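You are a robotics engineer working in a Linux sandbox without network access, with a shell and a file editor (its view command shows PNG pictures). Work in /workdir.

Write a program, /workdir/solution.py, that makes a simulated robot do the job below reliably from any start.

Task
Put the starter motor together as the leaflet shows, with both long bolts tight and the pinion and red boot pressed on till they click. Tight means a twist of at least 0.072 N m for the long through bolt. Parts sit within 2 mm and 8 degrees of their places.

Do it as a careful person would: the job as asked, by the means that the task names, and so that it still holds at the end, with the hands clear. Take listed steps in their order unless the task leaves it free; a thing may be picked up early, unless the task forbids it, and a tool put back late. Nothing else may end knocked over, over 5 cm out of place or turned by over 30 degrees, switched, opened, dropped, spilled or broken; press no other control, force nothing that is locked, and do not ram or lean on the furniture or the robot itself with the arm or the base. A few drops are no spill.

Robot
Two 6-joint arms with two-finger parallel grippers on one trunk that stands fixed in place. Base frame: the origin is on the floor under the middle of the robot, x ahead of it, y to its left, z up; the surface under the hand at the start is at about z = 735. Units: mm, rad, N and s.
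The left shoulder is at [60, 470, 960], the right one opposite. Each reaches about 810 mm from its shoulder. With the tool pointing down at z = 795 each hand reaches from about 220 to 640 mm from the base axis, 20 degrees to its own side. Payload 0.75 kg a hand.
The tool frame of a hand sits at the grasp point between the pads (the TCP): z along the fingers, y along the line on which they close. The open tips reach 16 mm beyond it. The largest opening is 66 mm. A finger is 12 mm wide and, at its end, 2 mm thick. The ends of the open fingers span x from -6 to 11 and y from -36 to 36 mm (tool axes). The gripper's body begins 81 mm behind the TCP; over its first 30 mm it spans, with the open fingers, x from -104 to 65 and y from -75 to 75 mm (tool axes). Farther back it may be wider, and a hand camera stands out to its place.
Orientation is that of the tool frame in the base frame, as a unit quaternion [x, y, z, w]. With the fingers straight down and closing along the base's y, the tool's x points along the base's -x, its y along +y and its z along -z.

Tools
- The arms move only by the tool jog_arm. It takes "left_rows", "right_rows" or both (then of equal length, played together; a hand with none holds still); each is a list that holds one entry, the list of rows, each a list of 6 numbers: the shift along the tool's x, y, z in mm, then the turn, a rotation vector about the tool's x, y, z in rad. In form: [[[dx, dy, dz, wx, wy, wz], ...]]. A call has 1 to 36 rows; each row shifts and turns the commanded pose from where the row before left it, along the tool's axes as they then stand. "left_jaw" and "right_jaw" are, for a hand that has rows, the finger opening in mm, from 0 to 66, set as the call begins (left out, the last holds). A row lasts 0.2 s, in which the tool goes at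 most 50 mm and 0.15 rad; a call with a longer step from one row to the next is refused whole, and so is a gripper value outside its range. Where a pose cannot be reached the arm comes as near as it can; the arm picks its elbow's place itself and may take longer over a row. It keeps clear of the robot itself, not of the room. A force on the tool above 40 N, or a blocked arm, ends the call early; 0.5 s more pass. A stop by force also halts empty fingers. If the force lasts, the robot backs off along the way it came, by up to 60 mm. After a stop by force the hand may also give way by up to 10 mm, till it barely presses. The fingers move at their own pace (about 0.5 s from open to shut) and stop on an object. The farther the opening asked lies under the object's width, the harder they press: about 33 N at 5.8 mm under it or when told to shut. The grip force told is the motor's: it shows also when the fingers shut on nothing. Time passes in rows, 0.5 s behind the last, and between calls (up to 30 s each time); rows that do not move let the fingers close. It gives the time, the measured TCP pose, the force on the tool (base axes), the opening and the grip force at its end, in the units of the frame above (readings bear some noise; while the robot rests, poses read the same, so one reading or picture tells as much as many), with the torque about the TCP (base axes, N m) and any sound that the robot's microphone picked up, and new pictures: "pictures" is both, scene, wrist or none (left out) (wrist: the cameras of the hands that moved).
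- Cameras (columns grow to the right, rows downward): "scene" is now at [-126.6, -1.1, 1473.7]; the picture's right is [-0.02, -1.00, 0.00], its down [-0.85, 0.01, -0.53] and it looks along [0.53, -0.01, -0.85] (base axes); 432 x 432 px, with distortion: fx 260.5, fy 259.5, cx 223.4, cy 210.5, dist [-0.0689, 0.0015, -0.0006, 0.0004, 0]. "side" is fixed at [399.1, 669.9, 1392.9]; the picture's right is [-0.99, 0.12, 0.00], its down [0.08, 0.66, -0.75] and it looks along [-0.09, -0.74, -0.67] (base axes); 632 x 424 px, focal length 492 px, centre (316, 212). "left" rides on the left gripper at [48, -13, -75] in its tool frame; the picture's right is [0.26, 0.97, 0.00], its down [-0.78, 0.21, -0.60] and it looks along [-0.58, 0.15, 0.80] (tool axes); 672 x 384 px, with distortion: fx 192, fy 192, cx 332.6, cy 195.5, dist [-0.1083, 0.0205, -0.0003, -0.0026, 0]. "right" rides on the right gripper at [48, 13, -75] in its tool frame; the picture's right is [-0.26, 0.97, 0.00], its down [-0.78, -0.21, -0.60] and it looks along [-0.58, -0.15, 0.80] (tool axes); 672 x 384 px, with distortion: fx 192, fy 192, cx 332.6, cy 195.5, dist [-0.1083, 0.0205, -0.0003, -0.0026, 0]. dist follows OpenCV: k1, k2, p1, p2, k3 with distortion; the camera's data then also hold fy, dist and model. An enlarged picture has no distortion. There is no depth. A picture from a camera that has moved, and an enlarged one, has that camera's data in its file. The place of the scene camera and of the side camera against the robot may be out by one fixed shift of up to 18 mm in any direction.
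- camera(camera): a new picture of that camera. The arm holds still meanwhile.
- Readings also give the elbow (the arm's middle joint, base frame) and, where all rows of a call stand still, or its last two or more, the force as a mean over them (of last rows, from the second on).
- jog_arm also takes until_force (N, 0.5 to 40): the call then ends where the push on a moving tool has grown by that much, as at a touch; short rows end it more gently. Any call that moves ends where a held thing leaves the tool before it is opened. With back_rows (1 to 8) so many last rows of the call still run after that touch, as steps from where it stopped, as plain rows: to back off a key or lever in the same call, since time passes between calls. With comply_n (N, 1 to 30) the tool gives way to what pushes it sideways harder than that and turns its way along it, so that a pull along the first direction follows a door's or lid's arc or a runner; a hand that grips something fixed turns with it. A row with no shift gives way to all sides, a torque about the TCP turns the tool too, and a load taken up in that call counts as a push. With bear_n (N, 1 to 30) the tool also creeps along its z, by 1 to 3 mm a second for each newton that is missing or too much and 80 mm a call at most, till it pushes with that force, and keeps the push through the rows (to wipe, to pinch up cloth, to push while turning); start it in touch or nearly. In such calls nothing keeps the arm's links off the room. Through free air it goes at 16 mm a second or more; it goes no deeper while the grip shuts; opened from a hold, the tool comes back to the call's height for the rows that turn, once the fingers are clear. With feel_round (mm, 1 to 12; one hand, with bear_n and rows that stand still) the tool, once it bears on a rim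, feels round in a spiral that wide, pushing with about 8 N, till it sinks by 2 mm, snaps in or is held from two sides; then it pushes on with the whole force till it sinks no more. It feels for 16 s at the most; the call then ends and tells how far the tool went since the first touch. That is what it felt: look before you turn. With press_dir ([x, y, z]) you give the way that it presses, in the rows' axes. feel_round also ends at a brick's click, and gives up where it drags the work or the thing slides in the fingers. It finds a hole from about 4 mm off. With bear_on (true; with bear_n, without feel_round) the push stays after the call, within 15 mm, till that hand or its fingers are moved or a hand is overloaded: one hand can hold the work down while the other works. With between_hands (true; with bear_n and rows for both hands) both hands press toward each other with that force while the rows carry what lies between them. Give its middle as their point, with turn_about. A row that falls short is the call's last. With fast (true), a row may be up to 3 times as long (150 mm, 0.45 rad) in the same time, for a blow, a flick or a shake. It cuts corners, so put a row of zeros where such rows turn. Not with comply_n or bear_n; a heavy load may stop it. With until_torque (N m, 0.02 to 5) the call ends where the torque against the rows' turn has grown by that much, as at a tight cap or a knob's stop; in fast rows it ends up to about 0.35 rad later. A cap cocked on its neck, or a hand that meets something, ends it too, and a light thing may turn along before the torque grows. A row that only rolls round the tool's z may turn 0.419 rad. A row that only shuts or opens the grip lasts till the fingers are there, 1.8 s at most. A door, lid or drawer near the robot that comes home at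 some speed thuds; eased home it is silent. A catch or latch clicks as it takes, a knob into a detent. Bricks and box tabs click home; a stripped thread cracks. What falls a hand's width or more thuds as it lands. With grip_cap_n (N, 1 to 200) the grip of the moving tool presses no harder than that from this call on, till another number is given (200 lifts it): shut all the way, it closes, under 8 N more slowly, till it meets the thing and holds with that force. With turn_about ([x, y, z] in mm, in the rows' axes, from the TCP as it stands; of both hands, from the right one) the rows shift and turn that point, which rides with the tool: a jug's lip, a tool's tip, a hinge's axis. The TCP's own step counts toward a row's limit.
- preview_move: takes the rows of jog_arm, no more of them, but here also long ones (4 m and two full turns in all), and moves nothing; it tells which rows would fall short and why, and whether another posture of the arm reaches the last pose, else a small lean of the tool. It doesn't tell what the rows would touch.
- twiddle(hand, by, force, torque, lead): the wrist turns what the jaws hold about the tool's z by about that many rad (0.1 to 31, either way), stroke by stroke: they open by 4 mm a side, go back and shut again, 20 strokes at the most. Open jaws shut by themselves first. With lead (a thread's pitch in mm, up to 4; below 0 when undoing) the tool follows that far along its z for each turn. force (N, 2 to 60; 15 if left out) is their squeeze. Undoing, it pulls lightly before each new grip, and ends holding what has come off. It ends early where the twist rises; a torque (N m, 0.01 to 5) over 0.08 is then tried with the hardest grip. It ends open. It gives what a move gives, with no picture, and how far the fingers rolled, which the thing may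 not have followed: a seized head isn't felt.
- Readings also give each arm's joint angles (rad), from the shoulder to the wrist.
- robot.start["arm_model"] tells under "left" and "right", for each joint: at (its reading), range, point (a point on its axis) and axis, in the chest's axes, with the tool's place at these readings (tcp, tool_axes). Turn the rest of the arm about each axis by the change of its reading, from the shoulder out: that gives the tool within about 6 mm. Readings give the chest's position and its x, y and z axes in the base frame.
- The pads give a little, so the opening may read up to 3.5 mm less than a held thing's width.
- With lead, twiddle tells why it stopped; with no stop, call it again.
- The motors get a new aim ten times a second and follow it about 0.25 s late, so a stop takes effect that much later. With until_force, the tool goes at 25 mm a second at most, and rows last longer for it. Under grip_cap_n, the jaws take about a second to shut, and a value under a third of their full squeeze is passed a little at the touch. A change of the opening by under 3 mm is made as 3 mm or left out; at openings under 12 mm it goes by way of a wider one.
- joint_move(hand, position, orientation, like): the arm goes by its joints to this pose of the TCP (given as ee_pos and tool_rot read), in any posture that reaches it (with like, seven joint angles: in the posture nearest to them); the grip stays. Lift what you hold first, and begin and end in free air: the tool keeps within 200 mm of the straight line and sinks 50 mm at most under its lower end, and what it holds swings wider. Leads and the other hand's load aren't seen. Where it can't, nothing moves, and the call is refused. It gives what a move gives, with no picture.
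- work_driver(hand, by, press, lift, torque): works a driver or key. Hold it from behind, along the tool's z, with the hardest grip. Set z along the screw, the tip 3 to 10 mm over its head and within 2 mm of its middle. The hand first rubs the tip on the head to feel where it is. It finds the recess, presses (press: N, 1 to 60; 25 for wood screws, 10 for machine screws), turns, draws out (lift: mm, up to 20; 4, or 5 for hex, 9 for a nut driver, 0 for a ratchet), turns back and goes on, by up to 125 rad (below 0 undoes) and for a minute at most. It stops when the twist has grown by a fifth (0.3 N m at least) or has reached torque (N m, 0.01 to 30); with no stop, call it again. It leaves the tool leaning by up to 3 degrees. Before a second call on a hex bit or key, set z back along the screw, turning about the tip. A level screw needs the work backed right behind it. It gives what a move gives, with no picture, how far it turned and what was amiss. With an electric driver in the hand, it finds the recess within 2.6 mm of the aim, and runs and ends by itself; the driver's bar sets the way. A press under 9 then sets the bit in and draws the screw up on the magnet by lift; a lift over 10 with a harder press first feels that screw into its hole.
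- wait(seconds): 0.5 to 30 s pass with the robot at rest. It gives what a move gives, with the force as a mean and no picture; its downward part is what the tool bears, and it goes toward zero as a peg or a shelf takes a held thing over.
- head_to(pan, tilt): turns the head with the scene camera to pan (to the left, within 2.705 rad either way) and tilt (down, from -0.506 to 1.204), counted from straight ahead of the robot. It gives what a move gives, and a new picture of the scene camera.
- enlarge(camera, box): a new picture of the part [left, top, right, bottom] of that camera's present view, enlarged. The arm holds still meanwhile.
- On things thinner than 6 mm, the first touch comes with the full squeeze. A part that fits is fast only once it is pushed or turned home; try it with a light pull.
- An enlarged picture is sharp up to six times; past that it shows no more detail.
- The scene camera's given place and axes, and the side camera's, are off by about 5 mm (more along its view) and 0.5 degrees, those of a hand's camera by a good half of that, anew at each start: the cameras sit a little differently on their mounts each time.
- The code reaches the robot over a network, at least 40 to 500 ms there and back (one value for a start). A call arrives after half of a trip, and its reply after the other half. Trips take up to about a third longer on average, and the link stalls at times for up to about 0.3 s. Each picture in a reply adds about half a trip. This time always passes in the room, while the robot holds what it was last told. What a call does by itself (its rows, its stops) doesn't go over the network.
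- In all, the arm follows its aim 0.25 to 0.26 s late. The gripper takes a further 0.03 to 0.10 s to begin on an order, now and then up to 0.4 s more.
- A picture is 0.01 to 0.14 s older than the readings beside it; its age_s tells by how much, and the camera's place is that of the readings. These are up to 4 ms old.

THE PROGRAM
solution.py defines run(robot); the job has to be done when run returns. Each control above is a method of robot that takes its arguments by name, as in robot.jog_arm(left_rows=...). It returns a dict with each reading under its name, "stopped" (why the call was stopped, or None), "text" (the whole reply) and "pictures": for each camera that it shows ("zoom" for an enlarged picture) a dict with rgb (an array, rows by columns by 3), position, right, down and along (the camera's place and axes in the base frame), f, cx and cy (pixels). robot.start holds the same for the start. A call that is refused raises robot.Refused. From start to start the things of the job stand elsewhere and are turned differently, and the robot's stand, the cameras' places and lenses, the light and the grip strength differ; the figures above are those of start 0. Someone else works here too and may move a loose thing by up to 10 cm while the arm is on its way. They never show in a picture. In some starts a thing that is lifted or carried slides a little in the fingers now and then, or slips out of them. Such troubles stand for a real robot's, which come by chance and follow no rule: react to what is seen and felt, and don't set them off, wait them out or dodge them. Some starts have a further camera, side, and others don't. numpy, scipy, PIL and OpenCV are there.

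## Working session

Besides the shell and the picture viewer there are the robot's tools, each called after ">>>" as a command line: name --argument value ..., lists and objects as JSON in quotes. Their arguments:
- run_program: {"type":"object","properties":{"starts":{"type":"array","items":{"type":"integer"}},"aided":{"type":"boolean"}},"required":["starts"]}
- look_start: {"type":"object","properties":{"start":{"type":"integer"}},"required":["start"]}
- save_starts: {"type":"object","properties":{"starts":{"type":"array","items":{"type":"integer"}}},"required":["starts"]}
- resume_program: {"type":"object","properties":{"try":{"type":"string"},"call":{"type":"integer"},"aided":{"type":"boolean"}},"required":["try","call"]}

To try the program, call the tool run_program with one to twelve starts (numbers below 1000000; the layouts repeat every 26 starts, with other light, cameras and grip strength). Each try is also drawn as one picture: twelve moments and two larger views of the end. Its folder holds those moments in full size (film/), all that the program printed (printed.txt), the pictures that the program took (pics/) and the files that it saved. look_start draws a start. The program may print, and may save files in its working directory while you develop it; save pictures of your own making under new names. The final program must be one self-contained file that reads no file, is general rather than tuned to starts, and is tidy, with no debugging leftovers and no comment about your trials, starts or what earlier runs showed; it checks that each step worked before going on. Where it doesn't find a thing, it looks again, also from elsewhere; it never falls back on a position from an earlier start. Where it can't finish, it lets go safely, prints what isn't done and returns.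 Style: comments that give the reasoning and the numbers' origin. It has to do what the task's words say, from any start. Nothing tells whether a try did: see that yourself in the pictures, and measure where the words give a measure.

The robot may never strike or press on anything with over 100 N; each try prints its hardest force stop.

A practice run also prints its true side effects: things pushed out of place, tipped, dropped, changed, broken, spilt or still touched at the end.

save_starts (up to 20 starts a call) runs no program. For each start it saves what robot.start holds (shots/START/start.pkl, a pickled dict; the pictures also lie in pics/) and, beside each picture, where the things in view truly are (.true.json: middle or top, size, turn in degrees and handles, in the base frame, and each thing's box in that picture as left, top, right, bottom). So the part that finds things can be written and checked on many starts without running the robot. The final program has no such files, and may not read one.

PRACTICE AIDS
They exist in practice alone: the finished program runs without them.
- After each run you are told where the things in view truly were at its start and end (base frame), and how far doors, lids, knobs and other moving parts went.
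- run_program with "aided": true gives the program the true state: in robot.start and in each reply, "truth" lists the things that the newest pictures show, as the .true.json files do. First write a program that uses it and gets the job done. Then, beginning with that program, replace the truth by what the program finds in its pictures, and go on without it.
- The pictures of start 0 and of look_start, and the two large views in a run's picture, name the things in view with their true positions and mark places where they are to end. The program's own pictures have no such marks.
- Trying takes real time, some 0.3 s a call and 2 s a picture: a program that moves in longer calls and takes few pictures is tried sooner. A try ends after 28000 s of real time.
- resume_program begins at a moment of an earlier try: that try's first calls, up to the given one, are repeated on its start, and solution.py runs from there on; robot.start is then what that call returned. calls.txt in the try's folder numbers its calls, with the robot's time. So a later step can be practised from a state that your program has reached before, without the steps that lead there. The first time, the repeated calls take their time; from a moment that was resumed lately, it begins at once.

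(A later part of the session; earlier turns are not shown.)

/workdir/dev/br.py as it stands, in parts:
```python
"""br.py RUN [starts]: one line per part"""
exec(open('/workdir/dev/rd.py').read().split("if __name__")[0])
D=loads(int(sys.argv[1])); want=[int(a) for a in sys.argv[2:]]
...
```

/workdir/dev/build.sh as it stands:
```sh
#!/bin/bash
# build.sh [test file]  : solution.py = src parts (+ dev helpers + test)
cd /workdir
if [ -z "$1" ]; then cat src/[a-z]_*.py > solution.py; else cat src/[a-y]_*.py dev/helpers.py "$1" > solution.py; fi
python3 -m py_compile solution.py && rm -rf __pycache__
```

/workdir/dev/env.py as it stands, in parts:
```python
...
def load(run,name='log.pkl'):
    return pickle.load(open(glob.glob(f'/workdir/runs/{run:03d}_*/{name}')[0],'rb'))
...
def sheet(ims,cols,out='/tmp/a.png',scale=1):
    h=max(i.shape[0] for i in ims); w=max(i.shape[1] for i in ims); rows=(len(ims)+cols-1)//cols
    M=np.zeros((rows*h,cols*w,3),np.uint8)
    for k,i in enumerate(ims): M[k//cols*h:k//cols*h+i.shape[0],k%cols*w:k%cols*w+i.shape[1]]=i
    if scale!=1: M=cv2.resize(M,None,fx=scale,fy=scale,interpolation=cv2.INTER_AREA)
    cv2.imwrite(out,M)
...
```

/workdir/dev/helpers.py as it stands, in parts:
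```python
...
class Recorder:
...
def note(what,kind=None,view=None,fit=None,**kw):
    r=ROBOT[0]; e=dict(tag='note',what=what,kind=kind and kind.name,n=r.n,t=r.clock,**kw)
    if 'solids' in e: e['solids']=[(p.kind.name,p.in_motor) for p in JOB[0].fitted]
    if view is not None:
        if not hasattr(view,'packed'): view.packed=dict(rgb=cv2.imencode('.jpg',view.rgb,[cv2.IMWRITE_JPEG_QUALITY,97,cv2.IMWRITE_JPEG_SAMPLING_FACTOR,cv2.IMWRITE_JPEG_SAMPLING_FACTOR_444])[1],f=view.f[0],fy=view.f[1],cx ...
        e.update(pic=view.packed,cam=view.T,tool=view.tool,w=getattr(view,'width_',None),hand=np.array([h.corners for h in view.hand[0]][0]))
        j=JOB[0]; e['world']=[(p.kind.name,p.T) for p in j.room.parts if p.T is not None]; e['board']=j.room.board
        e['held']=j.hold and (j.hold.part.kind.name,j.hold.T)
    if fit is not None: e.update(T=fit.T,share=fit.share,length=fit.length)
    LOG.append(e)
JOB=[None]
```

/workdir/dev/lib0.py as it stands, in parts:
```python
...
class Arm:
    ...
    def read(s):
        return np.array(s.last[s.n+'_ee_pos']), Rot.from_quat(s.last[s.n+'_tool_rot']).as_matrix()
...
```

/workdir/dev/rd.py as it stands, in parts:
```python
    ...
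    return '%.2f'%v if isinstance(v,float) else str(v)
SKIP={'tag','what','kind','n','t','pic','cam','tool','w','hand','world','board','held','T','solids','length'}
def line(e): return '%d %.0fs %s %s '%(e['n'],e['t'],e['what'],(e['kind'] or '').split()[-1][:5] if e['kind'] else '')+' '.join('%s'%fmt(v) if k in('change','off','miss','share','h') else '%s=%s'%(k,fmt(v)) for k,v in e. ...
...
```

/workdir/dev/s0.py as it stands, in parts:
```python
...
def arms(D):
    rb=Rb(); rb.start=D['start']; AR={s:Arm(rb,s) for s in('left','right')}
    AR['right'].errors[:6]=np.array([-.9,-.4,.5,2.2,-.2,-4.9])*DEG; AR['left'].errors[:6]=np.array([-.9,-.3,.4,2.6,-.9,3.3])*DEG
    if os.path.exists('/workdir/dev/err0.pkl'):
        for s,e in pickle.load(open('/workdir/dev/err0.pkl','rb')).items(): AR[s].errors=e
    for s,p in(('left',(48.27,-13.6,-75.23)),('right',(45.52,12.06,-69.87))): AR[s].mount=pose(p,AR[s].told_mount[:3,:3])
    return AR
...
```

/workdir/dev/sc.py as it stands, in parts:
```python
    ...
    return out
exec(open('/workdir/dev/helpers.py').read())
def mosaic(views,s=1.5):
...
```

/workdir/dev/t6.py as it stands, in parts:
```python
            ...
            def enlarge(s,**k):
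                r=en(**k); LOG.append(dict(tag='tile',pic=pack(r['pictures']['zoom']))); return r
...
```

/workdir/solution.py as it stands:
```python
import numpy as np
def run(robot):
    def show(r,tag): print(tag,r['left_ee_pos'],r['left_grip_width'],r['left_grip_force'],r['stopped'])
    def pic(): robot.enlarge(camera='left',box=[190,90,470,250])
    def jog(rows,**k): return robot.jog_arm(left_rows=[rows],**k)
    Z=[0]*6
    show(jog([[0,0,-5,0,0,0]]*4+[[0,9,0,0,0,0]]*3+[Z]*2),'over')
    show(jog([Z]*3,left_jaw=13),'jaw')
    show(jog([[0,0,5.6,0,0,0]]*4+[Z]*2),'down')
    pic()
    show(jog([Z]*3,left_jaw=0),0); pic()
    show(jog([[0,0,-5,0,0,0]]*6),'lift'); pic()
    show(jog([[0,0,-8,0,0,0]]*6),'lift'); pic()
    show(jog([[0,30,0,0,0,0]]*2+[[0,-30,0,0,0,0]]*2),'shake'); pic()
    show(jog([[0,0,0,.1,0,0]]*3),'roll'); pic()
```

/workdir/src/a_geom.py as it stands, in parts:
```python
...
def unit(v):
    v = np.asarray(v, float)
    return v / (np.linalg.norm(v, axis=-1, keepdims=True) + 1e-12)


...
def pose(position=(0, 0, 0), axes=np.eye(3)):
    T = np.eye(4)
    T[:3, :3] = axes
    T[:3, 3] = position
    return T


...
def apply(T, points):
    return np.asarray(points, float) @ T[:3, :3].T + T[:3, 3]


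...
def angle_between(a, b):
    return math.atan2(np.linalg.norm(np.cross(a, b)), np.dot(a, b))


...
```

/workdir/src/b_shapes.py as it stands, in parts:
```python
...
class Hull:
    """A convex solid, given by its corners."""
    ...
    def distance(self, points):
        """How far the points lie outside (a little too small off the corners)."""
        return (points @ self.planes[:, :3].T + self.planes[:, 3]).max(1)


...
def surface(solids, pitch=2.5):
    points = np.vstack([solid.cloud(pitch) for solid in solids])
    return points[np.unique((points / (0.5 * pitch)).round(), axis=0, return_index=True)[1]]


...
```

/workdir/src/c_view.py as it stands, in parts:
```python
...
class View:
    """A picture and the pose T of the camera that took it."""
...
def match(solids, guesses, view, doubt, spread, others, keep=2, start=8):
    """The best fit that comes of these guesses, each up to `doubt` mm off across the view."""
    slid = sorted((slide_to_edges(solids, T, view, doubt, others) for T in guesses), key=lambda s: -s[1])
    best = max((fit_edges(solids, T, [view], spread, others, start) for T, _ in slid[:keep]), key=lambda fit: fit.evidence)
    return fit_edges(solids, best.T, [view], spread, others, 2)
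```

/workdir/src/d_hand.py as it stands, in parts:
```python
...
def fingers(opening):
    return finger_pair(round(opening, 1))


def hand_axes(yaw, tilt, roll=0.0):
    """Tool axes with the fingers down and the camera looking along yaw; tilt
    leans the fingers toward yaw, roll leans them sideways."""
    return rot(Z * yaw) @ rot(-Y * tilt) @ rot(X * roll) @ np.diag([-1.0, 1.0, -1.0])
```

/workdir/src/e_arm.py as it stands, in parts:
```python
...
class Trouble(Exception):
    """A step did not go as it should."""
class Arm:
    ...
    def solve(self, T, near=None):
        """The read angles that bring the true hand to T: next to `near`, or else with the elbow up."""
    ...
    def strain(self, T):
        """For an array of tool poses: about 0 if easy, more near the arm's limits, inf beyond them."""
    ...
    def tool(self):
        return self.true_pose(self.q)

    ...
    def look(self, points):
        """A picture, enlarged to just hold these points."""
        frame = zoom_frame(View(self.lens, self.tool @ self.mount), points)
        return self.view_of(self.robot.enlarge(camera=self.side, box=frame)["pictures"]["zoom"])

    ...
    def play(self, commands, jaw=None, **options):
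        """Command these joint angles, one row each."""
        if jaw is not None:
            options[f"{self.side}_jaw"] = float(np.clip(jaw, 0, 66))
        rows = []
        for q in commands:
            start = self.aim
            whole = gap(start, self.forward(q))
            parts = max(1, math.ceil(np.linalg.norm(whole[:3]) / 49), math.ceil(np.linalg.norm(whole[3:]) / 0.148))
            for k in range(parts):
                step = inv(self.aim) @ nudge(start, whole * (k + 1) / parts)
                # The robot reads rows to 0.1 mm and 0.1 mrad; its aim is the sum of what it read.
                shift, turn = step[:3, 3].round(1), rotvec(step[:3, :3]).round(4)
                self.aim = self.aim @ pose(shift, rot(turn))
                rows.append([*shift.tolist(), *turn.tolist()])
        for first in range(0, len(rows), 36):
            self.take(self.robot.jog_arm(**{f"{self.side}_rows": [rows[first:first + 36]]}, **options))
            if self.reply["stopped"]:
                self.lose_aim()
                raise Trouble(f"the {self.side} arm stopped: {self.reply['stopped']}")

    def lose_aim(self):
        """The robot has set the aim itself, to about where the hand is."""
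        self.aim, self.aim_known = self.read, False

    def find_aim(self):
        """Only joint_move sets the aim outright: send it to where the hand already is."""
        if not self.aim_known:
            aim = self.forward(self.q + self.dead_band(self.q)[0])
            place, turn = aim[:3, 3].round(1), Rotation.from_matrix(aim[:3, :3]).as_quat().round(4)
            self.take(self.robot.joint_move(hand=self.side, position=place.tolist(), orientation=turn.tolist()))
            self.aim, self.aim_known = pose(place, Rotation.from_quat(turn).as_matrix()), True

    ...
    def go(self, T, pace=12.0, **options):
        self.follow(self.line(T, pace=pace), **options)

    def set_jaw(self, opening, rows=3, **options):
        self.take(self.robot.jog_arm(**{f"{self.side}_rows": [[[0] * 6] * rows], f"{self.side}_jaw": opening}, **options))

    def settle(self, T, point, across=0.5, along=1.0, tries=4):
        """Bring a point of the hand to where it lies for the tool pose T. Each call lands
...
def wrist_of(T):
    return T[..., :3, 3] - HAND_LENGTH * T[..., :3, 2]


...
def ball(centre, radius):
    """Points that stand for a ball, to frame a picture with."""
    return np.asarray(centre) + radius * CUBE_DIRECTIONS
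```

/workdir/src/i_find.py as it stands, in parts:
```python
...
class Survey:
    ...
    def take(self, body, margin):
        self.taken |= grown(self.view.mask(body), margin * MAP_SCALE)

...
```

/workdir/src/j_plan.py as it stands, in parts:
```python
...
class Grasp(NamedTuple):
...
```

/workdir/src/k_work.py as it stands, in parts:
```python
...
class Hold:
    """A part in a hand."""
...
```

View /tmp/a.png

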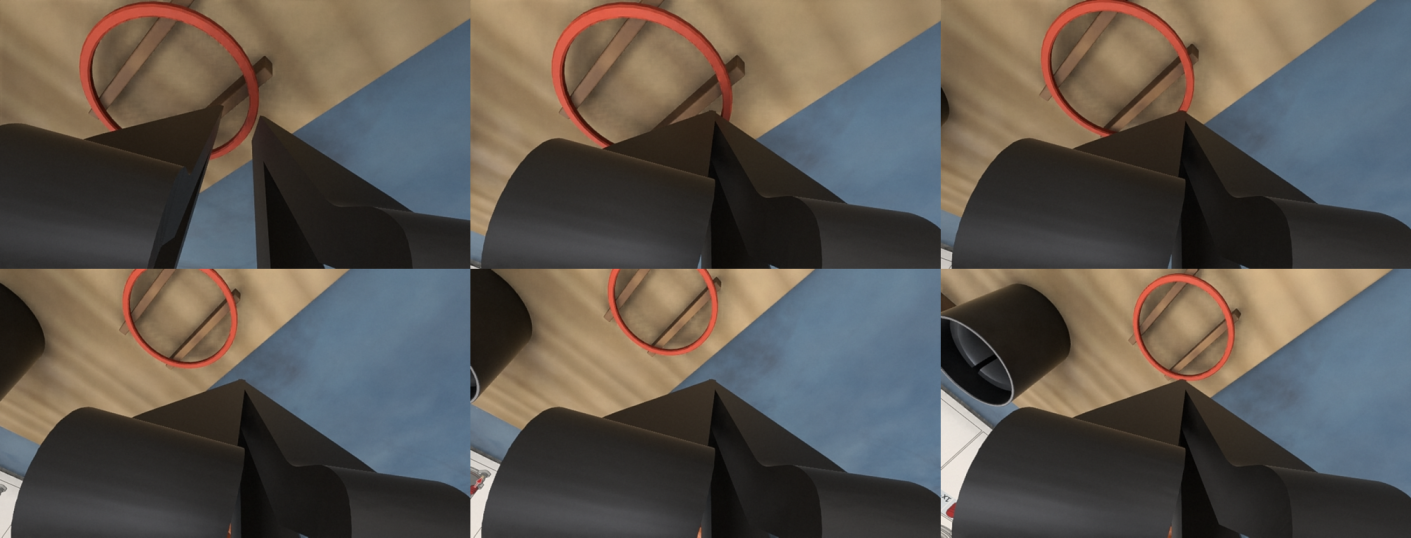

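```bash
cd /workdir && cat >> dev/helpers.py <<'E'

def dump_state(j):
    A=[dict(errors=a.errors.copy(),mount=a.mount,drift=a.drift.copy(),aim=a.aim,aim_known=a.aim_known,q=a.q,load=a.load,read=a.read,width=a.width,force=a.force) for a in j.arms]
    h=j.hold
    return dict(arms=A,parts=[{k:v for k,v in vars(p).items() if k!='kind'} for p in j.room.parts],board=j.room.board,walls=[w.corners for w in j.room.walls[1:]],clutter=j.room.clutter,
        scene=j.scene and (j.scene.T,j.scene.f,j.scene.centre,j.scene.dist,j.scene.rgb.shape),
        hold=h and dict(arm=j.arms.index(h.arm),part=j.room.parts.index(h.part),grasp=tuple(h.grasp),rest={k:v for k,v in vars(h).items() if k not in('arm','part','grasp')}))
def resume_job(robot,run,call):
    """robot: the live one; returns (Recorder, Job) in the state logged at that call"""
    d=pickle.load(open('/workdir/runs/%s/log.pkl'%run,'rb')); now=robot.start
    robot=Recorder(robot); robot.start=d['start']; robot.n=call; job=JOB[0]=Job(robot)
    S=[e['state'] for e in d['log'] if 'state' in e and e['n']==call]
    if not S:
        for a in job.arms: a.take(now); a.lose_aim()
        return robot,job
    S=S[-1]
    for a,s in zip(job.arms,S['arms']): vars(a).update(s)
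    for p,s in zip(job.room.parts,S['parts']): vars(p).update(s)
    job.room.board=S['board']; job.room.walls+= [Hull(c,False) for c in S['walls']]; job.room.clutter=S['clutter']
    T,f,c,dist,shape=S['scene']; job.scene=View(dict(rgb=np.zeros(shape,np.uint8),f=f[0],fy=f[1],cx=c[0],cy=c[1],dist=dist),T)
    if S['hold']:
        h=S['hold']; job.hold=Hold.__new__(Hold); vars(job.hold).update(h['rest'],arm=job.arms[h['arm']],part=job.room.parts[h['part']],grasp=Grasp(*h['grasp']))
    return robot,job
E
python3 - <<'E'
p='/workdir/dev/helpers.py'; s=open(p).read()
s=s.replace("    if fit is not None: e.update(T=fit.T,share=fit.share,length=fit.length)\n","    if fit is not None: e.update(T=fit.T,share=fit.share,length=fit.length)\n    if view is None and JOB[0]: e['state']=dump_state(JOB[0])\n")
open(p,'w').write(s)
p='/workdir/dev/rd.py'; s=open(p).read()
s=s.replace("SKIP={'tag',","SKIP={'state','tag',")
open(p,'w').write(s)
E
cat > dev/x1.py <<'E'
def run(robot):
    robot,job=resume_job(robot,'023_start2',223); arm=job.arms[0]
    def show(tag): print(tag,arm.tool[:3,3],arm.width,arm.reply['left_grip_force'])
    def pic(): robot.enlarge(camera='left',box=[190,90,470,250])
    T=arm.tool; arm.find_aim(); W=up(-2)@T@pose([0,27,0])
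    arm.go(up(14)@T); arm.go(up(14)@W,jaw=13); arm.go(up(5)@W); arm.go(W); arm.settle(W,np.zeros(3)); show('down'); pic()
    arm.set_jaw(0); show('shut'); pic()
    arm.go(up(15)@W); show('up'); pic()
    arm.go(up(60)@W); show('up'); pic()
    arm.go(up(60)@pose([0,-60,0])@W,pace=30); show('side'); pic()
    arm.go(up(60)@pose([0,-60,0])@W@pose(axes=rot(X*.3))); show('roll'); pic()
E
dev/build.sh dev/x1.py
```

```text
(no output)
```

>>> resume_program --try "023_start2" --call 223

```text
start 2: the program ran to its end; ended at 404 s after 20 calls; force stops 0; side effects: st seal is still touched; picture: runs/027_start2/film.png
truly, at the start (base frame, mm): starter end bracket middle [412.0, 20.0, 756.0], turned -90.0 degrees; ball bearing middle [355.0, 120.0, 756.0], turned -90.0 degrees; brown brush holder middle [355.0, 195.0, 758.0], turned -90.0 degrees; carbon brush middle [554.0, -65.0, 741.0], turned 45.0 degrees; carbon brush middle [314.0, 347.0, 741.0], turned -153.0 degrees; starter armature middle [477.0, 304.0, 795.0], turned 65.0 degrees; red seal ring middle [355.0, 275.0, 754.0], turned -90.0 degrees; black magnet housing middle [437.0, 206.0, 773.0], turned 78.0 degrees; brass shim middle [355.0, -75.0, 754.0], turned -90.0 degrees; starter nose cover middle [365.0, -150.0, 756.0], turned -90.0 degrees; long through bolt middle [485.0, -185.0, 782.0], turned -90.0 degrees; long through bolt middle [485.0, -235.0, 782.0], turned -90.0 degrees; steel pinion middle [458.0, -67.0, 751.0], turned -17.0 degrees; red terminal boot middle [442.0, -120.0, 752.0], turned -167.0 degrees; green cross screwdriver middle [280.0, -130.0, 760.0], turned -90.0 degrees; starter parts board middle [385.0, 20.0, 765.0], turned -90.0 degrees
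truly, at the end (base frame, mm): starter end bracket middle [414.0, 21.0, 756.0], turned -91.0 degrees; brown brush holder middle [412.0, 21.0, 763.0], turned -91.0 degrees; carbon brush middle [412.0, 5.0, 769.0], turned 89.0 degrees; starter armature middle [412.0, 22.0, 798.0], turned 42.0 degrees; red seal ring middle [352.0, 209.0, 819.0], turned -99.0 degrees; black magnet housing middle [437.0, 206.0, 773.0], turned 78.0 degrees; brass shim middle [355.0, -75.0, 754.0], turned -90.0 degrees; starter nose cover middle [365.0, -150.0, 756.0], turned -90.0 degrees; long through bolt middle [485.0, -185.0, 782.0], turned -90.0 degrees; long through bolt middle [485.0, -235.0, 782.0], turned -90.0 degrees; steel pinion middle [458.0, -67.0, 751.0], turned -17.0 degrees; red terminal boot middle [442.0, -120.0, 753.0], turned -167.0 degrees; starter parts board middle [385.0, 20.0, 765.0], turned -90.0 degrees; yellow patch lead middle [514.0, -465.0, 737.0]; red patch lead middle [514.0, -595.0, 737.0]; yellow plug middle [609.0, -501.0, 741.0], turned -90.0 degrees
down [341.8  298.09 770.9 ] 12.2 0.0
shut [342.3  297.99 771.09] 1.8 33.3
up [341.09 300.16 781.39] 1.8 33.6
up [339.02 299.57 826.37] 1.8 33.3
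side [339.12 239.99 827.  ] 1.8 33.2
roll [340.42 239.37 827.78] 1.8 32.7
```

```bash
cd /workdir && cat > dev/last.py <<'E'
"""last.py N [cols] [scale]: the last N zoom pictures of the newest try"""
exec(open('/workdir/dev/env.py').read())
r=sorted(glob.glob('/workdir/runs/*_start*'))[-1]; print(r); a=sys.argv[1:]
fs=sorted(glob.glob(r+'/pics/*zoom.png'),key=lambda f:int(f.split('/')[-1].split('_')[0]))[-int(a[0]):]
sheet([cv2.imread(f) for f in fs],int(a[1]) if len(a)>1 else 3,scale=float(a[2]) if len(a)>2 else .7)
E
rm -f /tmp/a.png; python3 dev/last.py 6
```

```text
/workdir/runs/027_start2
```

View /tmp/a.png

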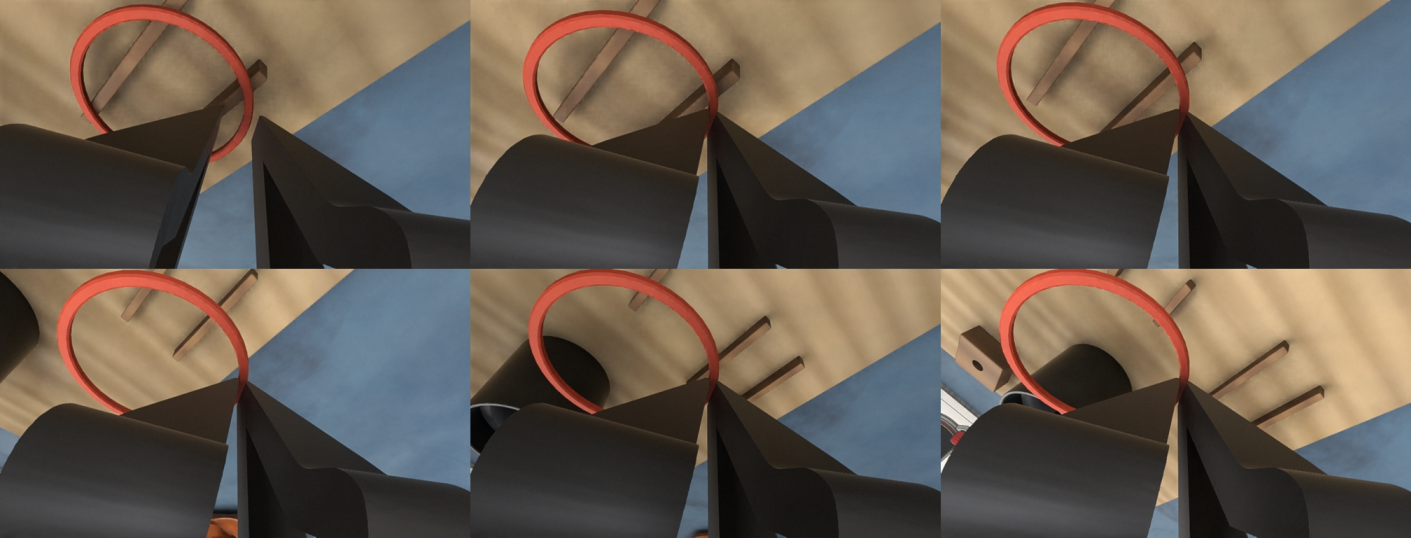

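```bash
cd /workdir && cat > dev/x1.py <<'E'
def run(robot):
    robot,job=resume_job(robot,'023_start2',223); arm=job.arms[0]
    d=pickle.load(open('/workdir/runs/023_start2/log.pkl','rb'))
    e=[e for e in d['log'] if e['tag']=='note' and e['kind']=='seal ring' and 'cam' in e][-1]; arm.mount=inv(e['tool'])@e['cam']
    R=arm.tool@pose([4.57,.2,15.49],(inv(e['tool'])@e['T'])[:3,:3]); R0=R.copy()
    def see(tag,R):
        v=arm.look(ball(R[:3,3],38)); f=max((match(RING.solids,[R@pose(axes=rot(a*b))],v,6,[5,5,5,.2,.2,.01],[v.hand]) for a in (X,Y) for b in (-.3,0,.3)),key=lambda f:f.evidence)
        print(tag,arm.width,'share %.2f'%f.share,'axis in tool',(inv(arm.tool)@f.T)[:3,2],'tilt %.1f'%(angle_between(f.T[:3,2],R0[:3,2])/DEG),'tip in ring',apply(inv(f.T),apply(arm.tool,(3.5,0,16))))
        return f.T
    T=arm.tool; arm.find_aim(); arm.go(up(14)@T)
    for roll in (25,40):
        out=unit(T[:3,1]*[1,1,0]); axes=T[:3,:3]@rot(X*roll*DEG)
        def at(R): return pose(apply(R,Z*1.5)+27.1*out+2*axes[:,2],axes)@pose([-3.5,0,-16])
        W=at(R); arm.go(up(14)@W,jaw=13); R=see('above',R); W=at(R); arm.go(W@up(-8)); arm.go(W); arm.settle(W,np.zeros(3),along=.6,tries=6); R=see('down',R)
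        arm.set_jaw(0); R=see('shut',R); H=inv(arm.tool)@R
        arm.go(up(20)@W); see('up',arm.tool@H)
        arm.go(up(20)@pose([0,-60,0])@W,pace=30); robot.wait(seconds=10); see('side',arm.tool@H)
        arm.go(up(20)@W); arm.go(up(1)@W); arm.set_jaw(13); arm.go(W@up(-12)); arm.go(up(14)@W@up(-12)); R=see('left',R)
E
dev/build.sh dev/x1.py
```

```text
(no output)
```

>>> resume_program --try "023_start2" --call 223

```text
start 2: the program ran to its end; ended at 492 s after 50 calls; force stops 0; side effects: none; picture: runs/028_start2/film.png
truly, at the start (base frame, mm): starter end bracket middle [412.0, 20.0, 756.0], turned -90.0 degrees; ball bearing middle [355.0, 120.0, 756.0], turned -90.0 degrees; brown brush holder middle [355.0, 195.0, 758.0], turned -90.0 degrees; carbon brush middle [554.0, -65.0, 741.0], turned 45.0 degrees; carbon brush middle [314.0, 347.0, 741.0], turned -153.0 degrees; starter armature middle [477.0, 304.0, 795.0], turned 65.0 degrees; red seal ring middle [355.0, 275.0, 754.0], turned -90.0 degrees; black magnet housing middle [437.0, 206.0, 773.0], turned 78.0 degrees; brass shim middle [355.0, -75.0, 754.0], turned -90.0 degrees; starter nose cover middle [365.0, -150.0, 756.0], turned -90.0 degrees; long through bolt middle [485.0, -185.0, 782.0], turned -90.0 degrees; long through bolt middle [485.0, -235.0, 782.0], turned -90.0 degrees; steel pinion middle [458.0, -67.0, 751.0], turned -17.0 degrees; red terminal boot middle [442.0, -120.0, 752.0], turned -167.0 degrees; green cross screwdriver middle [280.0, -130.0, 760.0], turned -90.0 degrees; starter parts board middle [385.0, 20.0, 765.0], turned -90.0 degrees
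truly, at the end (base frame, mm): starter end bracket middle [414.0, 21.0, 756.0], turned -91.0 degrees; brown brush holder middle [412.0, 21.0, 763.0], turned -91.0 degrees; carbon brush middle [412.0, 5.0, 769.0], turned 89.0 degrees; starter armature middle [412.0, 22.0, 798.0], turned 42.0 degrees; red seal ring middle [352.0, 275.0, 754.0], turned -106.0 degrees; black magnet housing middle [437.0, 206.0, 773.0], turned 78.0 degrees; brass shim middle [355.0, -75.0, 754.0], turned -90.0 degrees; starter nose cover middle [365.0, -150.0, 756.0], turned -90.0 degrees; long through bolt middle [485.0, -185.0, 782.0], turned -90.0 degrees; long through bolt middle [485.0, -235.0, 782.0], turned -90.0 degrees; steel pinion middle [458.0, -67.0, 751.0], turned -17.0 degrees; red terminal boot middle [442.0, -120.0, 752.0], turned -167.0 degrees; yellow patch lead middle [514.0, -465.0, 737.0]; starter parts board middle [385.0, 20.0, 765.0], turned -90.0 degrees; red patch lead middle [514.0, -595.0, 737.0]; orange work shirt middle [589.0, 545.0, 781.0], its own corners (two of the hem, then the upper outer ends) [[549.0, 585.0, 737.0], [483.0, 510.0, 737.0], [605.0, 485.0, 736.0], [513.0, 651.0, 736.0]], the middle of its top edge [590.0, 547.0, 737.0], 12% lying open
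above 12.6 share 0.68 axis in tool [-0.2  -0.32 -0.93] tilt 0.9 tip in ring [-11.97  15.14  11.41]
down 12.6 share 0.68 axis in tool [-0.21 -0.33 -0.92] tilt 1.0 tip in ring [-5.8  10.82  4.73]
shut 0.0 share 0.69 axis in tool [-0.2  -0.33 -0.92] tilt 1.1 tip in ring [-5.57 10.84  4.7 ]
up 0.0 share 0.70 axis in tool [-0.2  -0.32 -0.92] tilt 1.0 tip in ring [-7.1   8.51 22.95]
side 0.0 share 0.07 axis in tool [-0.06 -0.51 -0.86] tilt 14.2 tip in ring [-9.39 18.88  2.39]
left 12.9 share 0.70 axis in tool [-0.21 -0.32 -0.92] tilt 0.9 tip in ring [-11.04  13.21  27.29]
above 12.9 share 0.69 axis in tool [-0.22 -0.35 -0.91] tilt 1.0 tip in ring [-8.08 11.74 25.24]
down 12.9 share 0.68 axis in tool [-0.18 -0.32 -0.93] tilt 1.9 tip in ring [-22.38  26.1   -2.89]
shut 0.0 share 0.69 axis in tool [-0.19 -0.31 -0.93] tilt 1.5 tip in ring [-22.16  26.11  -0.28]
up 0.0 share 0.54 axis in tool [-0.07 -0.34 -0.94] tilt 7.5 tip in ring [-18.86  20.21  10.64]
side 0.0 share 0.13 axis in tool [-0.51 -0.37 -0.77] tilt 19.5 tip in ring [-18.49  24.9   -0.99]
left 12.9 share 0.69 axis in tool [-0.18 -0.29 -0.94] tilt 1.0 tip in ring [-28.38  26.06  23.5 ]
```

```bash
cd /workdir && rm -f /tmp/a.png; python3 dev/last.py 12 4 .55
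```

```text
/workdir/runs/028_start2
```

View /tmp/a.png

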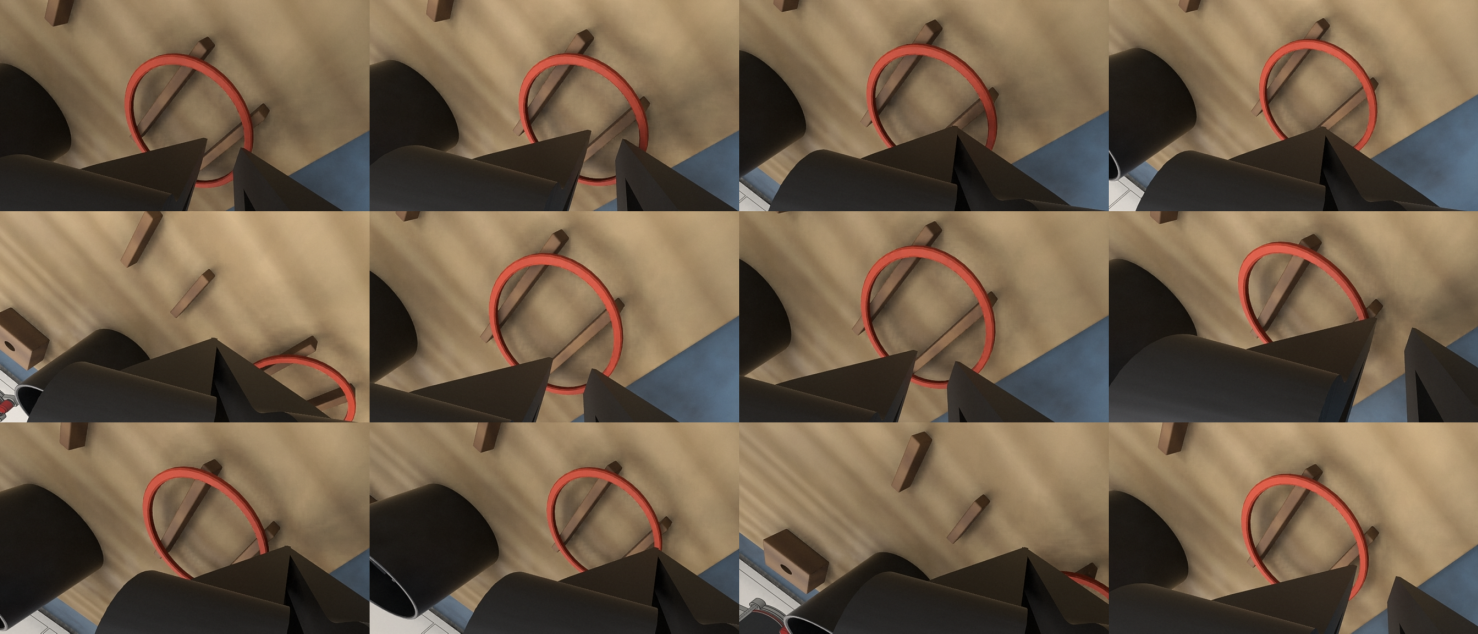

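```bash
cd /workdir && cat > dev/x1.py <<'E'
def run(robot):
    robot,job=resume_job(robot,'023_start2',223); arm=job.arms[0]
    T=arm.tool; arm.find_aim(); arm.go(up(14)@T); R=T@pose([4.57,.2,15.49])
    out=unit(T[:3,1]*[1,1,0]); axes=T[:3,:3]@rot(X*25*DEG)
    W=pose(R[:3,3]+27.1*out,axes)@pose([-3.5,0,-16])
    print(arm.q,arm.solve(up(14)@W,arm.q),arm.strain(W),arm.limits.T,wrist_of(W)-arm.shoulder)
    arm.go(up(14)@W,jaw=13); print(arm.reply['text']); print(gap(arm.tool,up(14)@W))
E
dev/build.sh dev/x1.py
```

```text
(no output)
```

>>> resume_program --try "023_start2" --call 223

```text
start 2: the program ran to its end; ended at 383 s after 3 calls; force stops 0; side effects: none; picture: runs/029_start2/film.png
truly, at the start (base frame, mm): starter end bracket middle [412.0, 20.0, 756.0], turned -90.0 degrees; ball bearing middle [355.0, 120.0, 756.0], turned -90.0 degrees; brown brush holder middle [355.0, 195.0, 758.0], turned -90.0 degrees; carbon brush middle [554.0, -65.0, 741.0], turned 45.0 degrees; carbon brush middle [314.0, 347.0, 741.0], turned -153.0 degrees; starter armature middle [477.0, 304.0, 795.0], turned 65.0 degrees; red seal ring middle [355.0, 275.0, 754.0], turned -90.0 degrees; black magnet housing middle [437.0, 206.0, 773.0], turned 78.0 degrees; brass shim middle [355.0, -75.0, 754.0], turned -90.0 degrees; starter nose cover middle [365.0, -150.0, 756.0], turned -90.0 degrees; long through bolt middle [485.0, -185.0, 782.0], turned -90.0 degrees; long through bolt middle [485.0, -235.0, 782.0], turned -90.0 degrees; steel pinion middle [458.0, -67.0, 751.0], turned -17.0 degrees; red terminal boot middle [442.0, -120.0, 752.0], turned -167.0 degrees; green cross screwdriver middle [280.0, -130.0, 760.0], turned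 -90.0 degrees; starter parts board middle [385.0, 20.0, 765.0], turned -90.0 degrees
truly, at the end (base frame, mm): starter end bracket middle [414.0, 21.0, 756.0], turned -91.0 degrees; brown brush holder middle [412.0, 21.0, 763.0], turned -91.0 degrees; carbon brush middle [412.0, 5.0, 769.0], turned 89.0 degrees; starter armature middle [412.0, 22.0, 798.0], turned 42.0 degrees; red seal ring middle [355.0, 275.0, 754.0], turned -90.0 degrees; black magnet housing middle [437.0, 206.0, 773.0], turned 78.0 degrees; brass shim middle [355.0, -75.0, 754.0], turned -90.0 degrees; starter nose cover middle [365.0, -150.0, 756.0], turned -90.0 degrees; long through bolt middle [485.0, -185.0, 782.0], turned -90.0 degrees; long through bolt middle [485.0, -235.0, 782.0], turned -90.0 degrees; steel pinion middle [458.0, -67.0, 751.0], turned -17.0 degrees; red terminal boot middle [442.0, -120.0, 752.0], turned -167.0 degrees; starter parts board middle [385.0, 20.0, 765.0], turned -90.0 degrees; yellow patch lead middle [514.0, -465.0, 737.0]; red patch lead middle [514.0, -595.0, 737.0]; orange work shirt middle [589.0, 545.0, 781.0], its own corners (two of the hem, then the upper outer ends) [[549.0, 585.0, 737.0], [483.0, 510.0, 737.0], [605.0, 485.0, 736.0], [513.0, 651.0, 736.0]], the middle of its top edge [590.0, 547.0, 737.0], 12% lying open
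[ 0.68  0.35  2.17 -0.31  0.57  1.49] [ 0.49  0.22  2.57 -0.56 -0.15  1.58] inf [[-3.05 -1.82  0.03 -3.05 -1.83 -3.05]
 [ 3.05  1.22  3.11  3.05  2.2   3.05]] [ 201.03 -107.32  -15.3 ]
clock: 383.3
left_ee_pos: [340.4, 296.3, 781.7]
left_tool_rot: [-0.253, 0.948, -0.14, 0.134]
left_contact_force: [3.3, -1.8, -2.0]
left_wrist_torque: [0.07, 0.12, 0.01]
left_grip_width: 12.6
left_grip_force: 0.0
left_joint angles: [0.559, 0.232, 0.0, 2.473, -0.099, 0.047, 1.178]
left_elbow: [168.0, 403.2, 1238.0]
left hand out of reach, approached as far as the arm can: row 6 (row 6: the arm can't take that pose from this posture; short by 4.0 mm and 0.052 rad)
right_ee_pos: [323.4, -503.7, 961.1]
right_tool_rot: [-0.137, 0.991, -0.002, -0.002]
right_contact_force: [0.0, -0.1, 0.5]
right_wrist_torque: [-0.03, 0.0, 0.02]
right_grip_width: 65.8
right_grip_force: 0.0
right_joint angles: [-0.124, -0.244, 0.0, 2.171, -0.005, 1.218, -0.396]
right_elbow: [45.0, -467.9, 1264.9]
left joints allow a turn about the tool's z of: [4.538, -2.443]
chest position: [-0.1, -0.1, 959.9]
chest axes: [[1.0, 0.0, 0.0], [0.0, 1.0, 0.0], [0.0, 0.0, 1.0]]
head pan, tilt: [0.0, 0.899]
[-4.82  8.63  0.5  -0.09 -0.06 -0.02]
```

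```bash
cd /workdir && python3 - <<'E'
p='/workdir/src/e_arm.py'; s=open(p).read()
s=s.replace('''            if self.reply["stopped"]:
                self.lose_aim()
                raise Trouble(f"the {self.side} arm stopped: {self.reply['stopped']}")
''','''            if self.reply["stopped"] or "out of reach" in self.reply["text"]:
                self.lose_aim()
                raise Trouble(f"the {self.side} arm stopped: {self.reply['stopped'] or 'out of reach'}")
''')
open(p,'w').write(s)
E
cat > dev/x1.py <<'E'
def run(robot):
    robot,job=resume_job(robot,'023_start2',223); arm=job.arms[0]
    d=pickle.load(open('/workdir/runs/023_start2/log.pkl','rb'))
    e=[e for e in d['log'] if e['tag']=='note' and e['kind']=='seal ring' and 'cam' in e][-1]; arm.mount=inv(e['tool'])@e['cam']
    R=arm.tool@pose([4.57,.2,15.49],(inv(e['tool'])@e['T'])[:3,:3]); R0=R.copy()
    def see(tag,R):
        v=arm.look(ball(R[:3,3],38)); f=max((match(RING.solids,[R@pose(axes=rot(a*b))],v,6,[5,5,5,.2,.2,.01],[v.hand]) for a in (X,Y) for b in (-.3,0,.3)),key=lambda f:f.evidence)
        tip=apply(inv(f.T),apply(arm.tool,(3.5,0,16)))
        print(tag,arm.width,'share %.2f'%f.share,'axis in tool',(inv(arm.tool)@f.T)[:3,2],'tilt %.1f'%(angle_between(f.T[:3,2],R0[:3,2])/DEG),'tip r %.1f z %.1f'%(np.hypot(*tip[:2]),tip[2]))
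        return f.T
    T=arm.tool; arm.find_aim(); arm.go(up(14)@T)
    for roll in (25,40):
        out=-unit(T[:3,1]*[1,1,0]); axes=T[:3,:3]@rot(-X*roll*DEG)
        def at(R): return pose(apply(R,Z*1.5)+27.1*out+2*axes[:,2],axes)@pose([-3.5,0,-16])
        W=at(R); print(arm.strain(W)); arm.go(up(14)@W,jaw=13); R=see('above',R); W=at(R); arm.go(W@up(-8)); arm.go(W); arm.settle(W,np.zeros(3),along=.6,tries=6); R=see('down',R)
        arm.set_jaw(0); R=see('shut',R); H=inv(arm.tool)@R
        arm.go(up(20)@W); see('up',arm.tool@H)
        arm.go(up(20)@pose([0,-30,0])@W,pace=30); robot.wait(seconds=10); see('side',arm.tool@H)
        arm.go(up(20)@W); arm.go(up(1)@W); arm.set_jaw(13); arm.go(W@up(-12)); arm.go(up(14)@W@up(-12)); R=see('left',R)
E
dev/build.sh dev/x1.py
```

```text
(no output)
```

>>> resume_program --try "023_start2" --call 223

```text
start 2: the program ran to its end; ended at 465 s after 45 calls; force stops 0; side effects: none; picture: runs/030_start2/film.png
truly, at the start (base frame, mm): starter end bracket middle [412.0, 20.0, 756.0], turned -90.0 degrees; ball bearing middle [355.0, 120.0, 756.0], turned -90.0 degrees; brown brush holder middle [355.0, 195.0, 758.0], turned -90.0 degrees; carbon brush middle [554.0, -65.0, 741.0], turned 45.0 degrees; carbon brush middle [314.0, 347.0, 741.0], turned -153.0 degrees; starter armature middle [477.0, 304.0, 795.0], turned 65.0 degrees; red seal ring middle [355.0, 275.0, 754.0], turned -90.0 degrees; black magnet housing middle [437.0, 206.0, 773.0], turned 78.0 degrees; brass shim middle [355.0, -75.0, 754.0], turned -90.0 degrees; starter nose cover middle [365.0, -150.0, 756.0], turned -90.0 degrees; long through bolt middle [485.0, -185.0, 782.0], turned -90.0 degrees; long through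 bolt middle [485.0, -235.0, 782.0], turned -90.0 degrees; steel pinion middle [458.0, -67.0, 751.0], turned -17.0 degrees; red terminal boot middle [442.0, -120.0, 752.0], turned -167.0 degrees; green cross screwdriver middle [280.0, -130.0, 760.0], turned -90.0 degrees; starter parts board middle [385.0, 20.0, 765.0], turned -90.0 degrees
truly, at the end (base frame, mm): starter end bracket middle [414.0, 21.0, 756.0], turned -91.0 degrees; brown brush holder middle [412.0, 21.0, 763.0], turned -91.0 degrees; carbon brush middle [412.0, 5.0, 769.0], turned 89.0 degrees; starter armature middle [412.0, 22.0, 798.0], turned 42.0 degrees; red seal ring middle [361.0, 267.0, 753.0], turned -89.0 degrees; black magnet housing middle [452.0, 198.0, 773.0], turned 83.0 degrees; brass shim middle [355.0, -75.0, 754.0], turned -90.0 degrees; starter nose cover middle [365.0, -150.0, 756.0], turned -90.0 degrees; long through bolt middle [485.0, -185.0, 782.0], turned -90.0 degrees; long through bolt middle [485.0, -235.0, 782.0], turned -90.0 degrees; steel pinion middle [458.0, -67.0, 751.0], turned -17.0 degrees; red terminal boot middle [442.0, -120.0, 753.0], turned -167.0 degrees; starter parts board middle [385.0, 20.0, 765.0], turned -90.0 degrees; yellow patch lead middle [514.0, -465.0, 737.0]; red patch lead middle [514.0, -595.0, 737.0]; starter leaflet middle [690.0, 75.0, 868.0], turned -95.0 degrees
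0.4138685250396113
above 12.6 share 0.60 axis in tool [-0.23  0.42 -0.88] tilt 0.9 tip r 25.3 z 15.3
down 12.6 share 0.57 axis in tool [-0.23  0.41 -0.88] tilt 0.9 tip r 27.4 z -1.1
shut 2.1 share 0.65 axis in tool [-0.13  0.24 -0.96] tilt 11.2 tip r 25.4 z -2.0
up 2.1 share 0.69 axis in tool [-0.13  0.23 -0.96] tilt 12.3 tip r 25.8 z -1.3
side 2.1 share 0.70 axis in tool [-0.13  0.19 -0.97] tilt 14.4 tip r 26.0 z -1.3
left 13.3 share 0.61 axis in tool [-0.23  0.41 -0.88] tilt 1.0 tip r 32.1 z 23.2
0.4114391117622709
above 11.9 share 0.52 axis in tool [-0.25  0.62 -0.74] tilt 1.4 tip r 28.9 z 20.5
down 10.8 share 0.54 axis in tool [-0.27  0.59 -0.76] tilt 1.2 tip r 36.6 z 18.3
shut 0.0 share 0.49 axis in tool [-0.24  0.63 -0.74] tilt 2.1 tip r 26.0 z 3.9
up 0.0 share 0.37 axis in tool [-0.06  0.63 -0.77] tilt 8.9 tip r 15.0 z 5.2
side 0.0 share 0.27 axis in tool [-0.15  0.61 -0.78] tilt 4.1 tip r 32.6 z 12.0
left 12.9 share 0.63 axis in tool [-0.24  0.44 -0.87] tilt 12.8 tip r 19.9 z 27.3
```

```bash
cd /workdir && rm -f /tmp/a.png; python3 dev/last.py 12 4 .55
```

```text
/workdir/runs/030_start2
```

View /tmp/a.png

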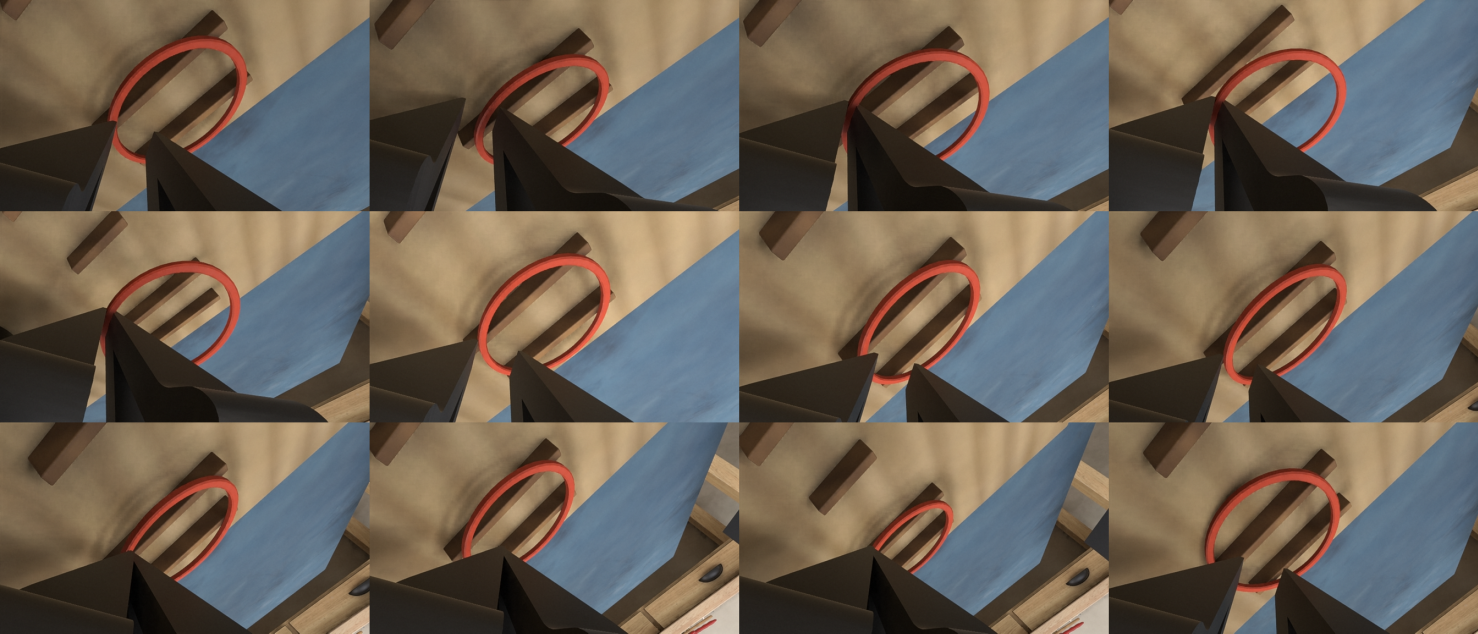

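```bash
cd /workdir && python3 - <<'E'
exec(open('/workdir/dev/env.py').read())
cl=np.vstack([surface(BRACKET.solids,1.2),apply(up(12.8),surface(HOLDER.solids,1.2)),apply(pose([0,BOX,15.2]),surface(BRUSH.solids,1.2)),apply(pose([0,-BOX,15.2]),surface(BRUSH.solids,1.2)),apply(up(2.5),surface(ARMATURE.solids,1.2))])
for roll in (0,5,10):
  for lean in (0,12,24,30,36,42,48,54,-12,-24,-30,-36,-42):
    out=[]
    for az in (0,45,90):
        axes=rot(Z*az*DEG)@rot(-X*roll*DEG)@hand_axes(0,lean*DEG)
        side=rot(Z*az*DEG)@Y
        for z in np.arange(70,8,-1):
            tip=side*27.1+Z*(z+0.3)
            T=pose(tip,axes)@pose([-3.5,0,-16]); L=apply(inv(T),cl)
            c=min(h.distance(L).min() for h in fingers(7)+PALM)
            if c<1.0: break
        out.append(z+1-10.1)
    print('roll',roll,'lean',lean,'lowest height over seat',np.round(out))
E
```

```text
roll 0 lean 0 lowest height over seat [51. 50. 50.]
roll 0 lean 12 lowest height over seat [50. 50. 50.]
roll 0 lean 24 lowest height over seat [47. 47. 47.]
roll 0 lean 30 lowest height over seat [39. 39. 39.]
roll 0 lean 36 lowest height over seat [39. 39. 39.]
roll 0 lean 42 lowest height over seat [39. 39. 39.]
roll 0 lean 48 lowest height over seat [39. 39. 39.]
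roll 0 lean 54 lowest height over seat [38. 38. 38.]
roll 0 lean -12 lowest height over seat [50. 50. 50.]
roll 0 lean -24 lowest height over seat [43. 43. 42.]
roll 0 lean -30 lowest height over seat [39. 39. 39.]
roll 0 lean -36 lowest height over seat [39. 39. 39.]
roll 0 lean -42 lowest height over seat [39. 39. 39.]
roll 5 lean 0 lowest height over seat [36. 36. 36.]
roll 5 lean 12 lowest height over seat [36. 36. 36.]
roll 5 lean 24 lowest height over seat [36. 36. 36.]
roll 5 lean 30 lowest height over seat [36. 36. 36.]
roll 5 lean 36 lowest height over seat [35. 35. 35.]
roll 5 lean 42 lowest height over seat [35. 35. 35.]
roll 5 lean 48 lowest height over seat [34. 34. 34.]
roll 5 lean 54 lowest height over seat [32. 32. 32.]
roll 5 lean -12 lowest height over seat [36. 36. 36.]
roll 5 lean -24 lowest height over seat [36. 36. 36.]
roll 5 lean -30 lowest height over seat [36. 36. 36.]
roll 5 lean -36 lowest height over seat [35. 35. 35.]
roll 5 lean -42 lowest height over seat [35. 35. 35.]
roll 10 lean 0 lowest height over seat [32. 32. 32.]
roll 10 lean 12 lowest height over seat [31. 31. 31.]
roll 10 lean 24 lowest height over seat [31. 31. 31.]
roll 10 lean 30 lowest height over seat [30. 30. 30.]
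roll 10 lean 36 lowest height over seat [28. 28. 28.]
roll 10 lean 42 lowest height over seat [26. 26. 26.]
roll 10 lean 48 lowest height over seat [22. 22. 22.]
roll 10 lean 54 lowest height over seat [20. 12. 12.]
roll 10 lean -12 lowest height over seat [31. 31. 31.]
roll 10 lean -24 lowest height over seat [31. 31. 31.]
roll 10 lean -30 lowest height over seat [30. 30. 30.]
roll 10 lean -36 lowest height over seat [28. 28. 28.]
roll 10 lean -42 lowest height over seat [26. 26. 26.]
```

```bash
cd /workdir && cat > dev/x1.py <<'E'
def run(robot):
    robot,job=resume_job(robot,'023_start2',223); arm=job.arms[0]
    d=pickle.load(open('/workdir/runs/023_start2/log.pkl','rb'))
    e=[e for e in d['log'] if e['tag']=='note' and e['kind']=='seal ring' and 'cam' in e][-1]; arm.mount=inv(e['tool'])@e['cam']
    R=arm.tool@pose([4.57,.2,15.49],(inv(e['tool'])@e['T'])[:3,:3])
    def show(tag): print(tag,arm.tool[:3,3],arm.width,arm.reply['left_grip_force'],arm.reply['stopped'])
    def pic(): robot.enlarge(camera='left',box=[190,90,470,250])
    axes=arm.tool[:3,:3]; arm.find_aim()
    for w in (48,40,30):
        v=arm.look(ball(R[:3,3],38)); R=match(RING.solids,[R],v,8,[5,5,5,.02,.02,.01],[v.hand]).T
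        W=pose(R[:3,3]-4*Z,axes)@pose([-3.5,0,-16])
        arm.go(up(5)@W); arm.go(W); arm.settle(W,np.zeros(3),along=.6,tries=6)
        arm.set_jaw(w); show(w); pic()
        try:
            arm.go(up(4)@W); show('up'); pic()
            arm.take(robot.wait(seconds=5)); show('wait'); pic()
        except Trouble as t: print(t); show('lost'); pic(); pic()
        arm.set_jaw(66); arm.find_aim()
E
dev/build.sh dev/x1.py
```

```text
(no output)
```

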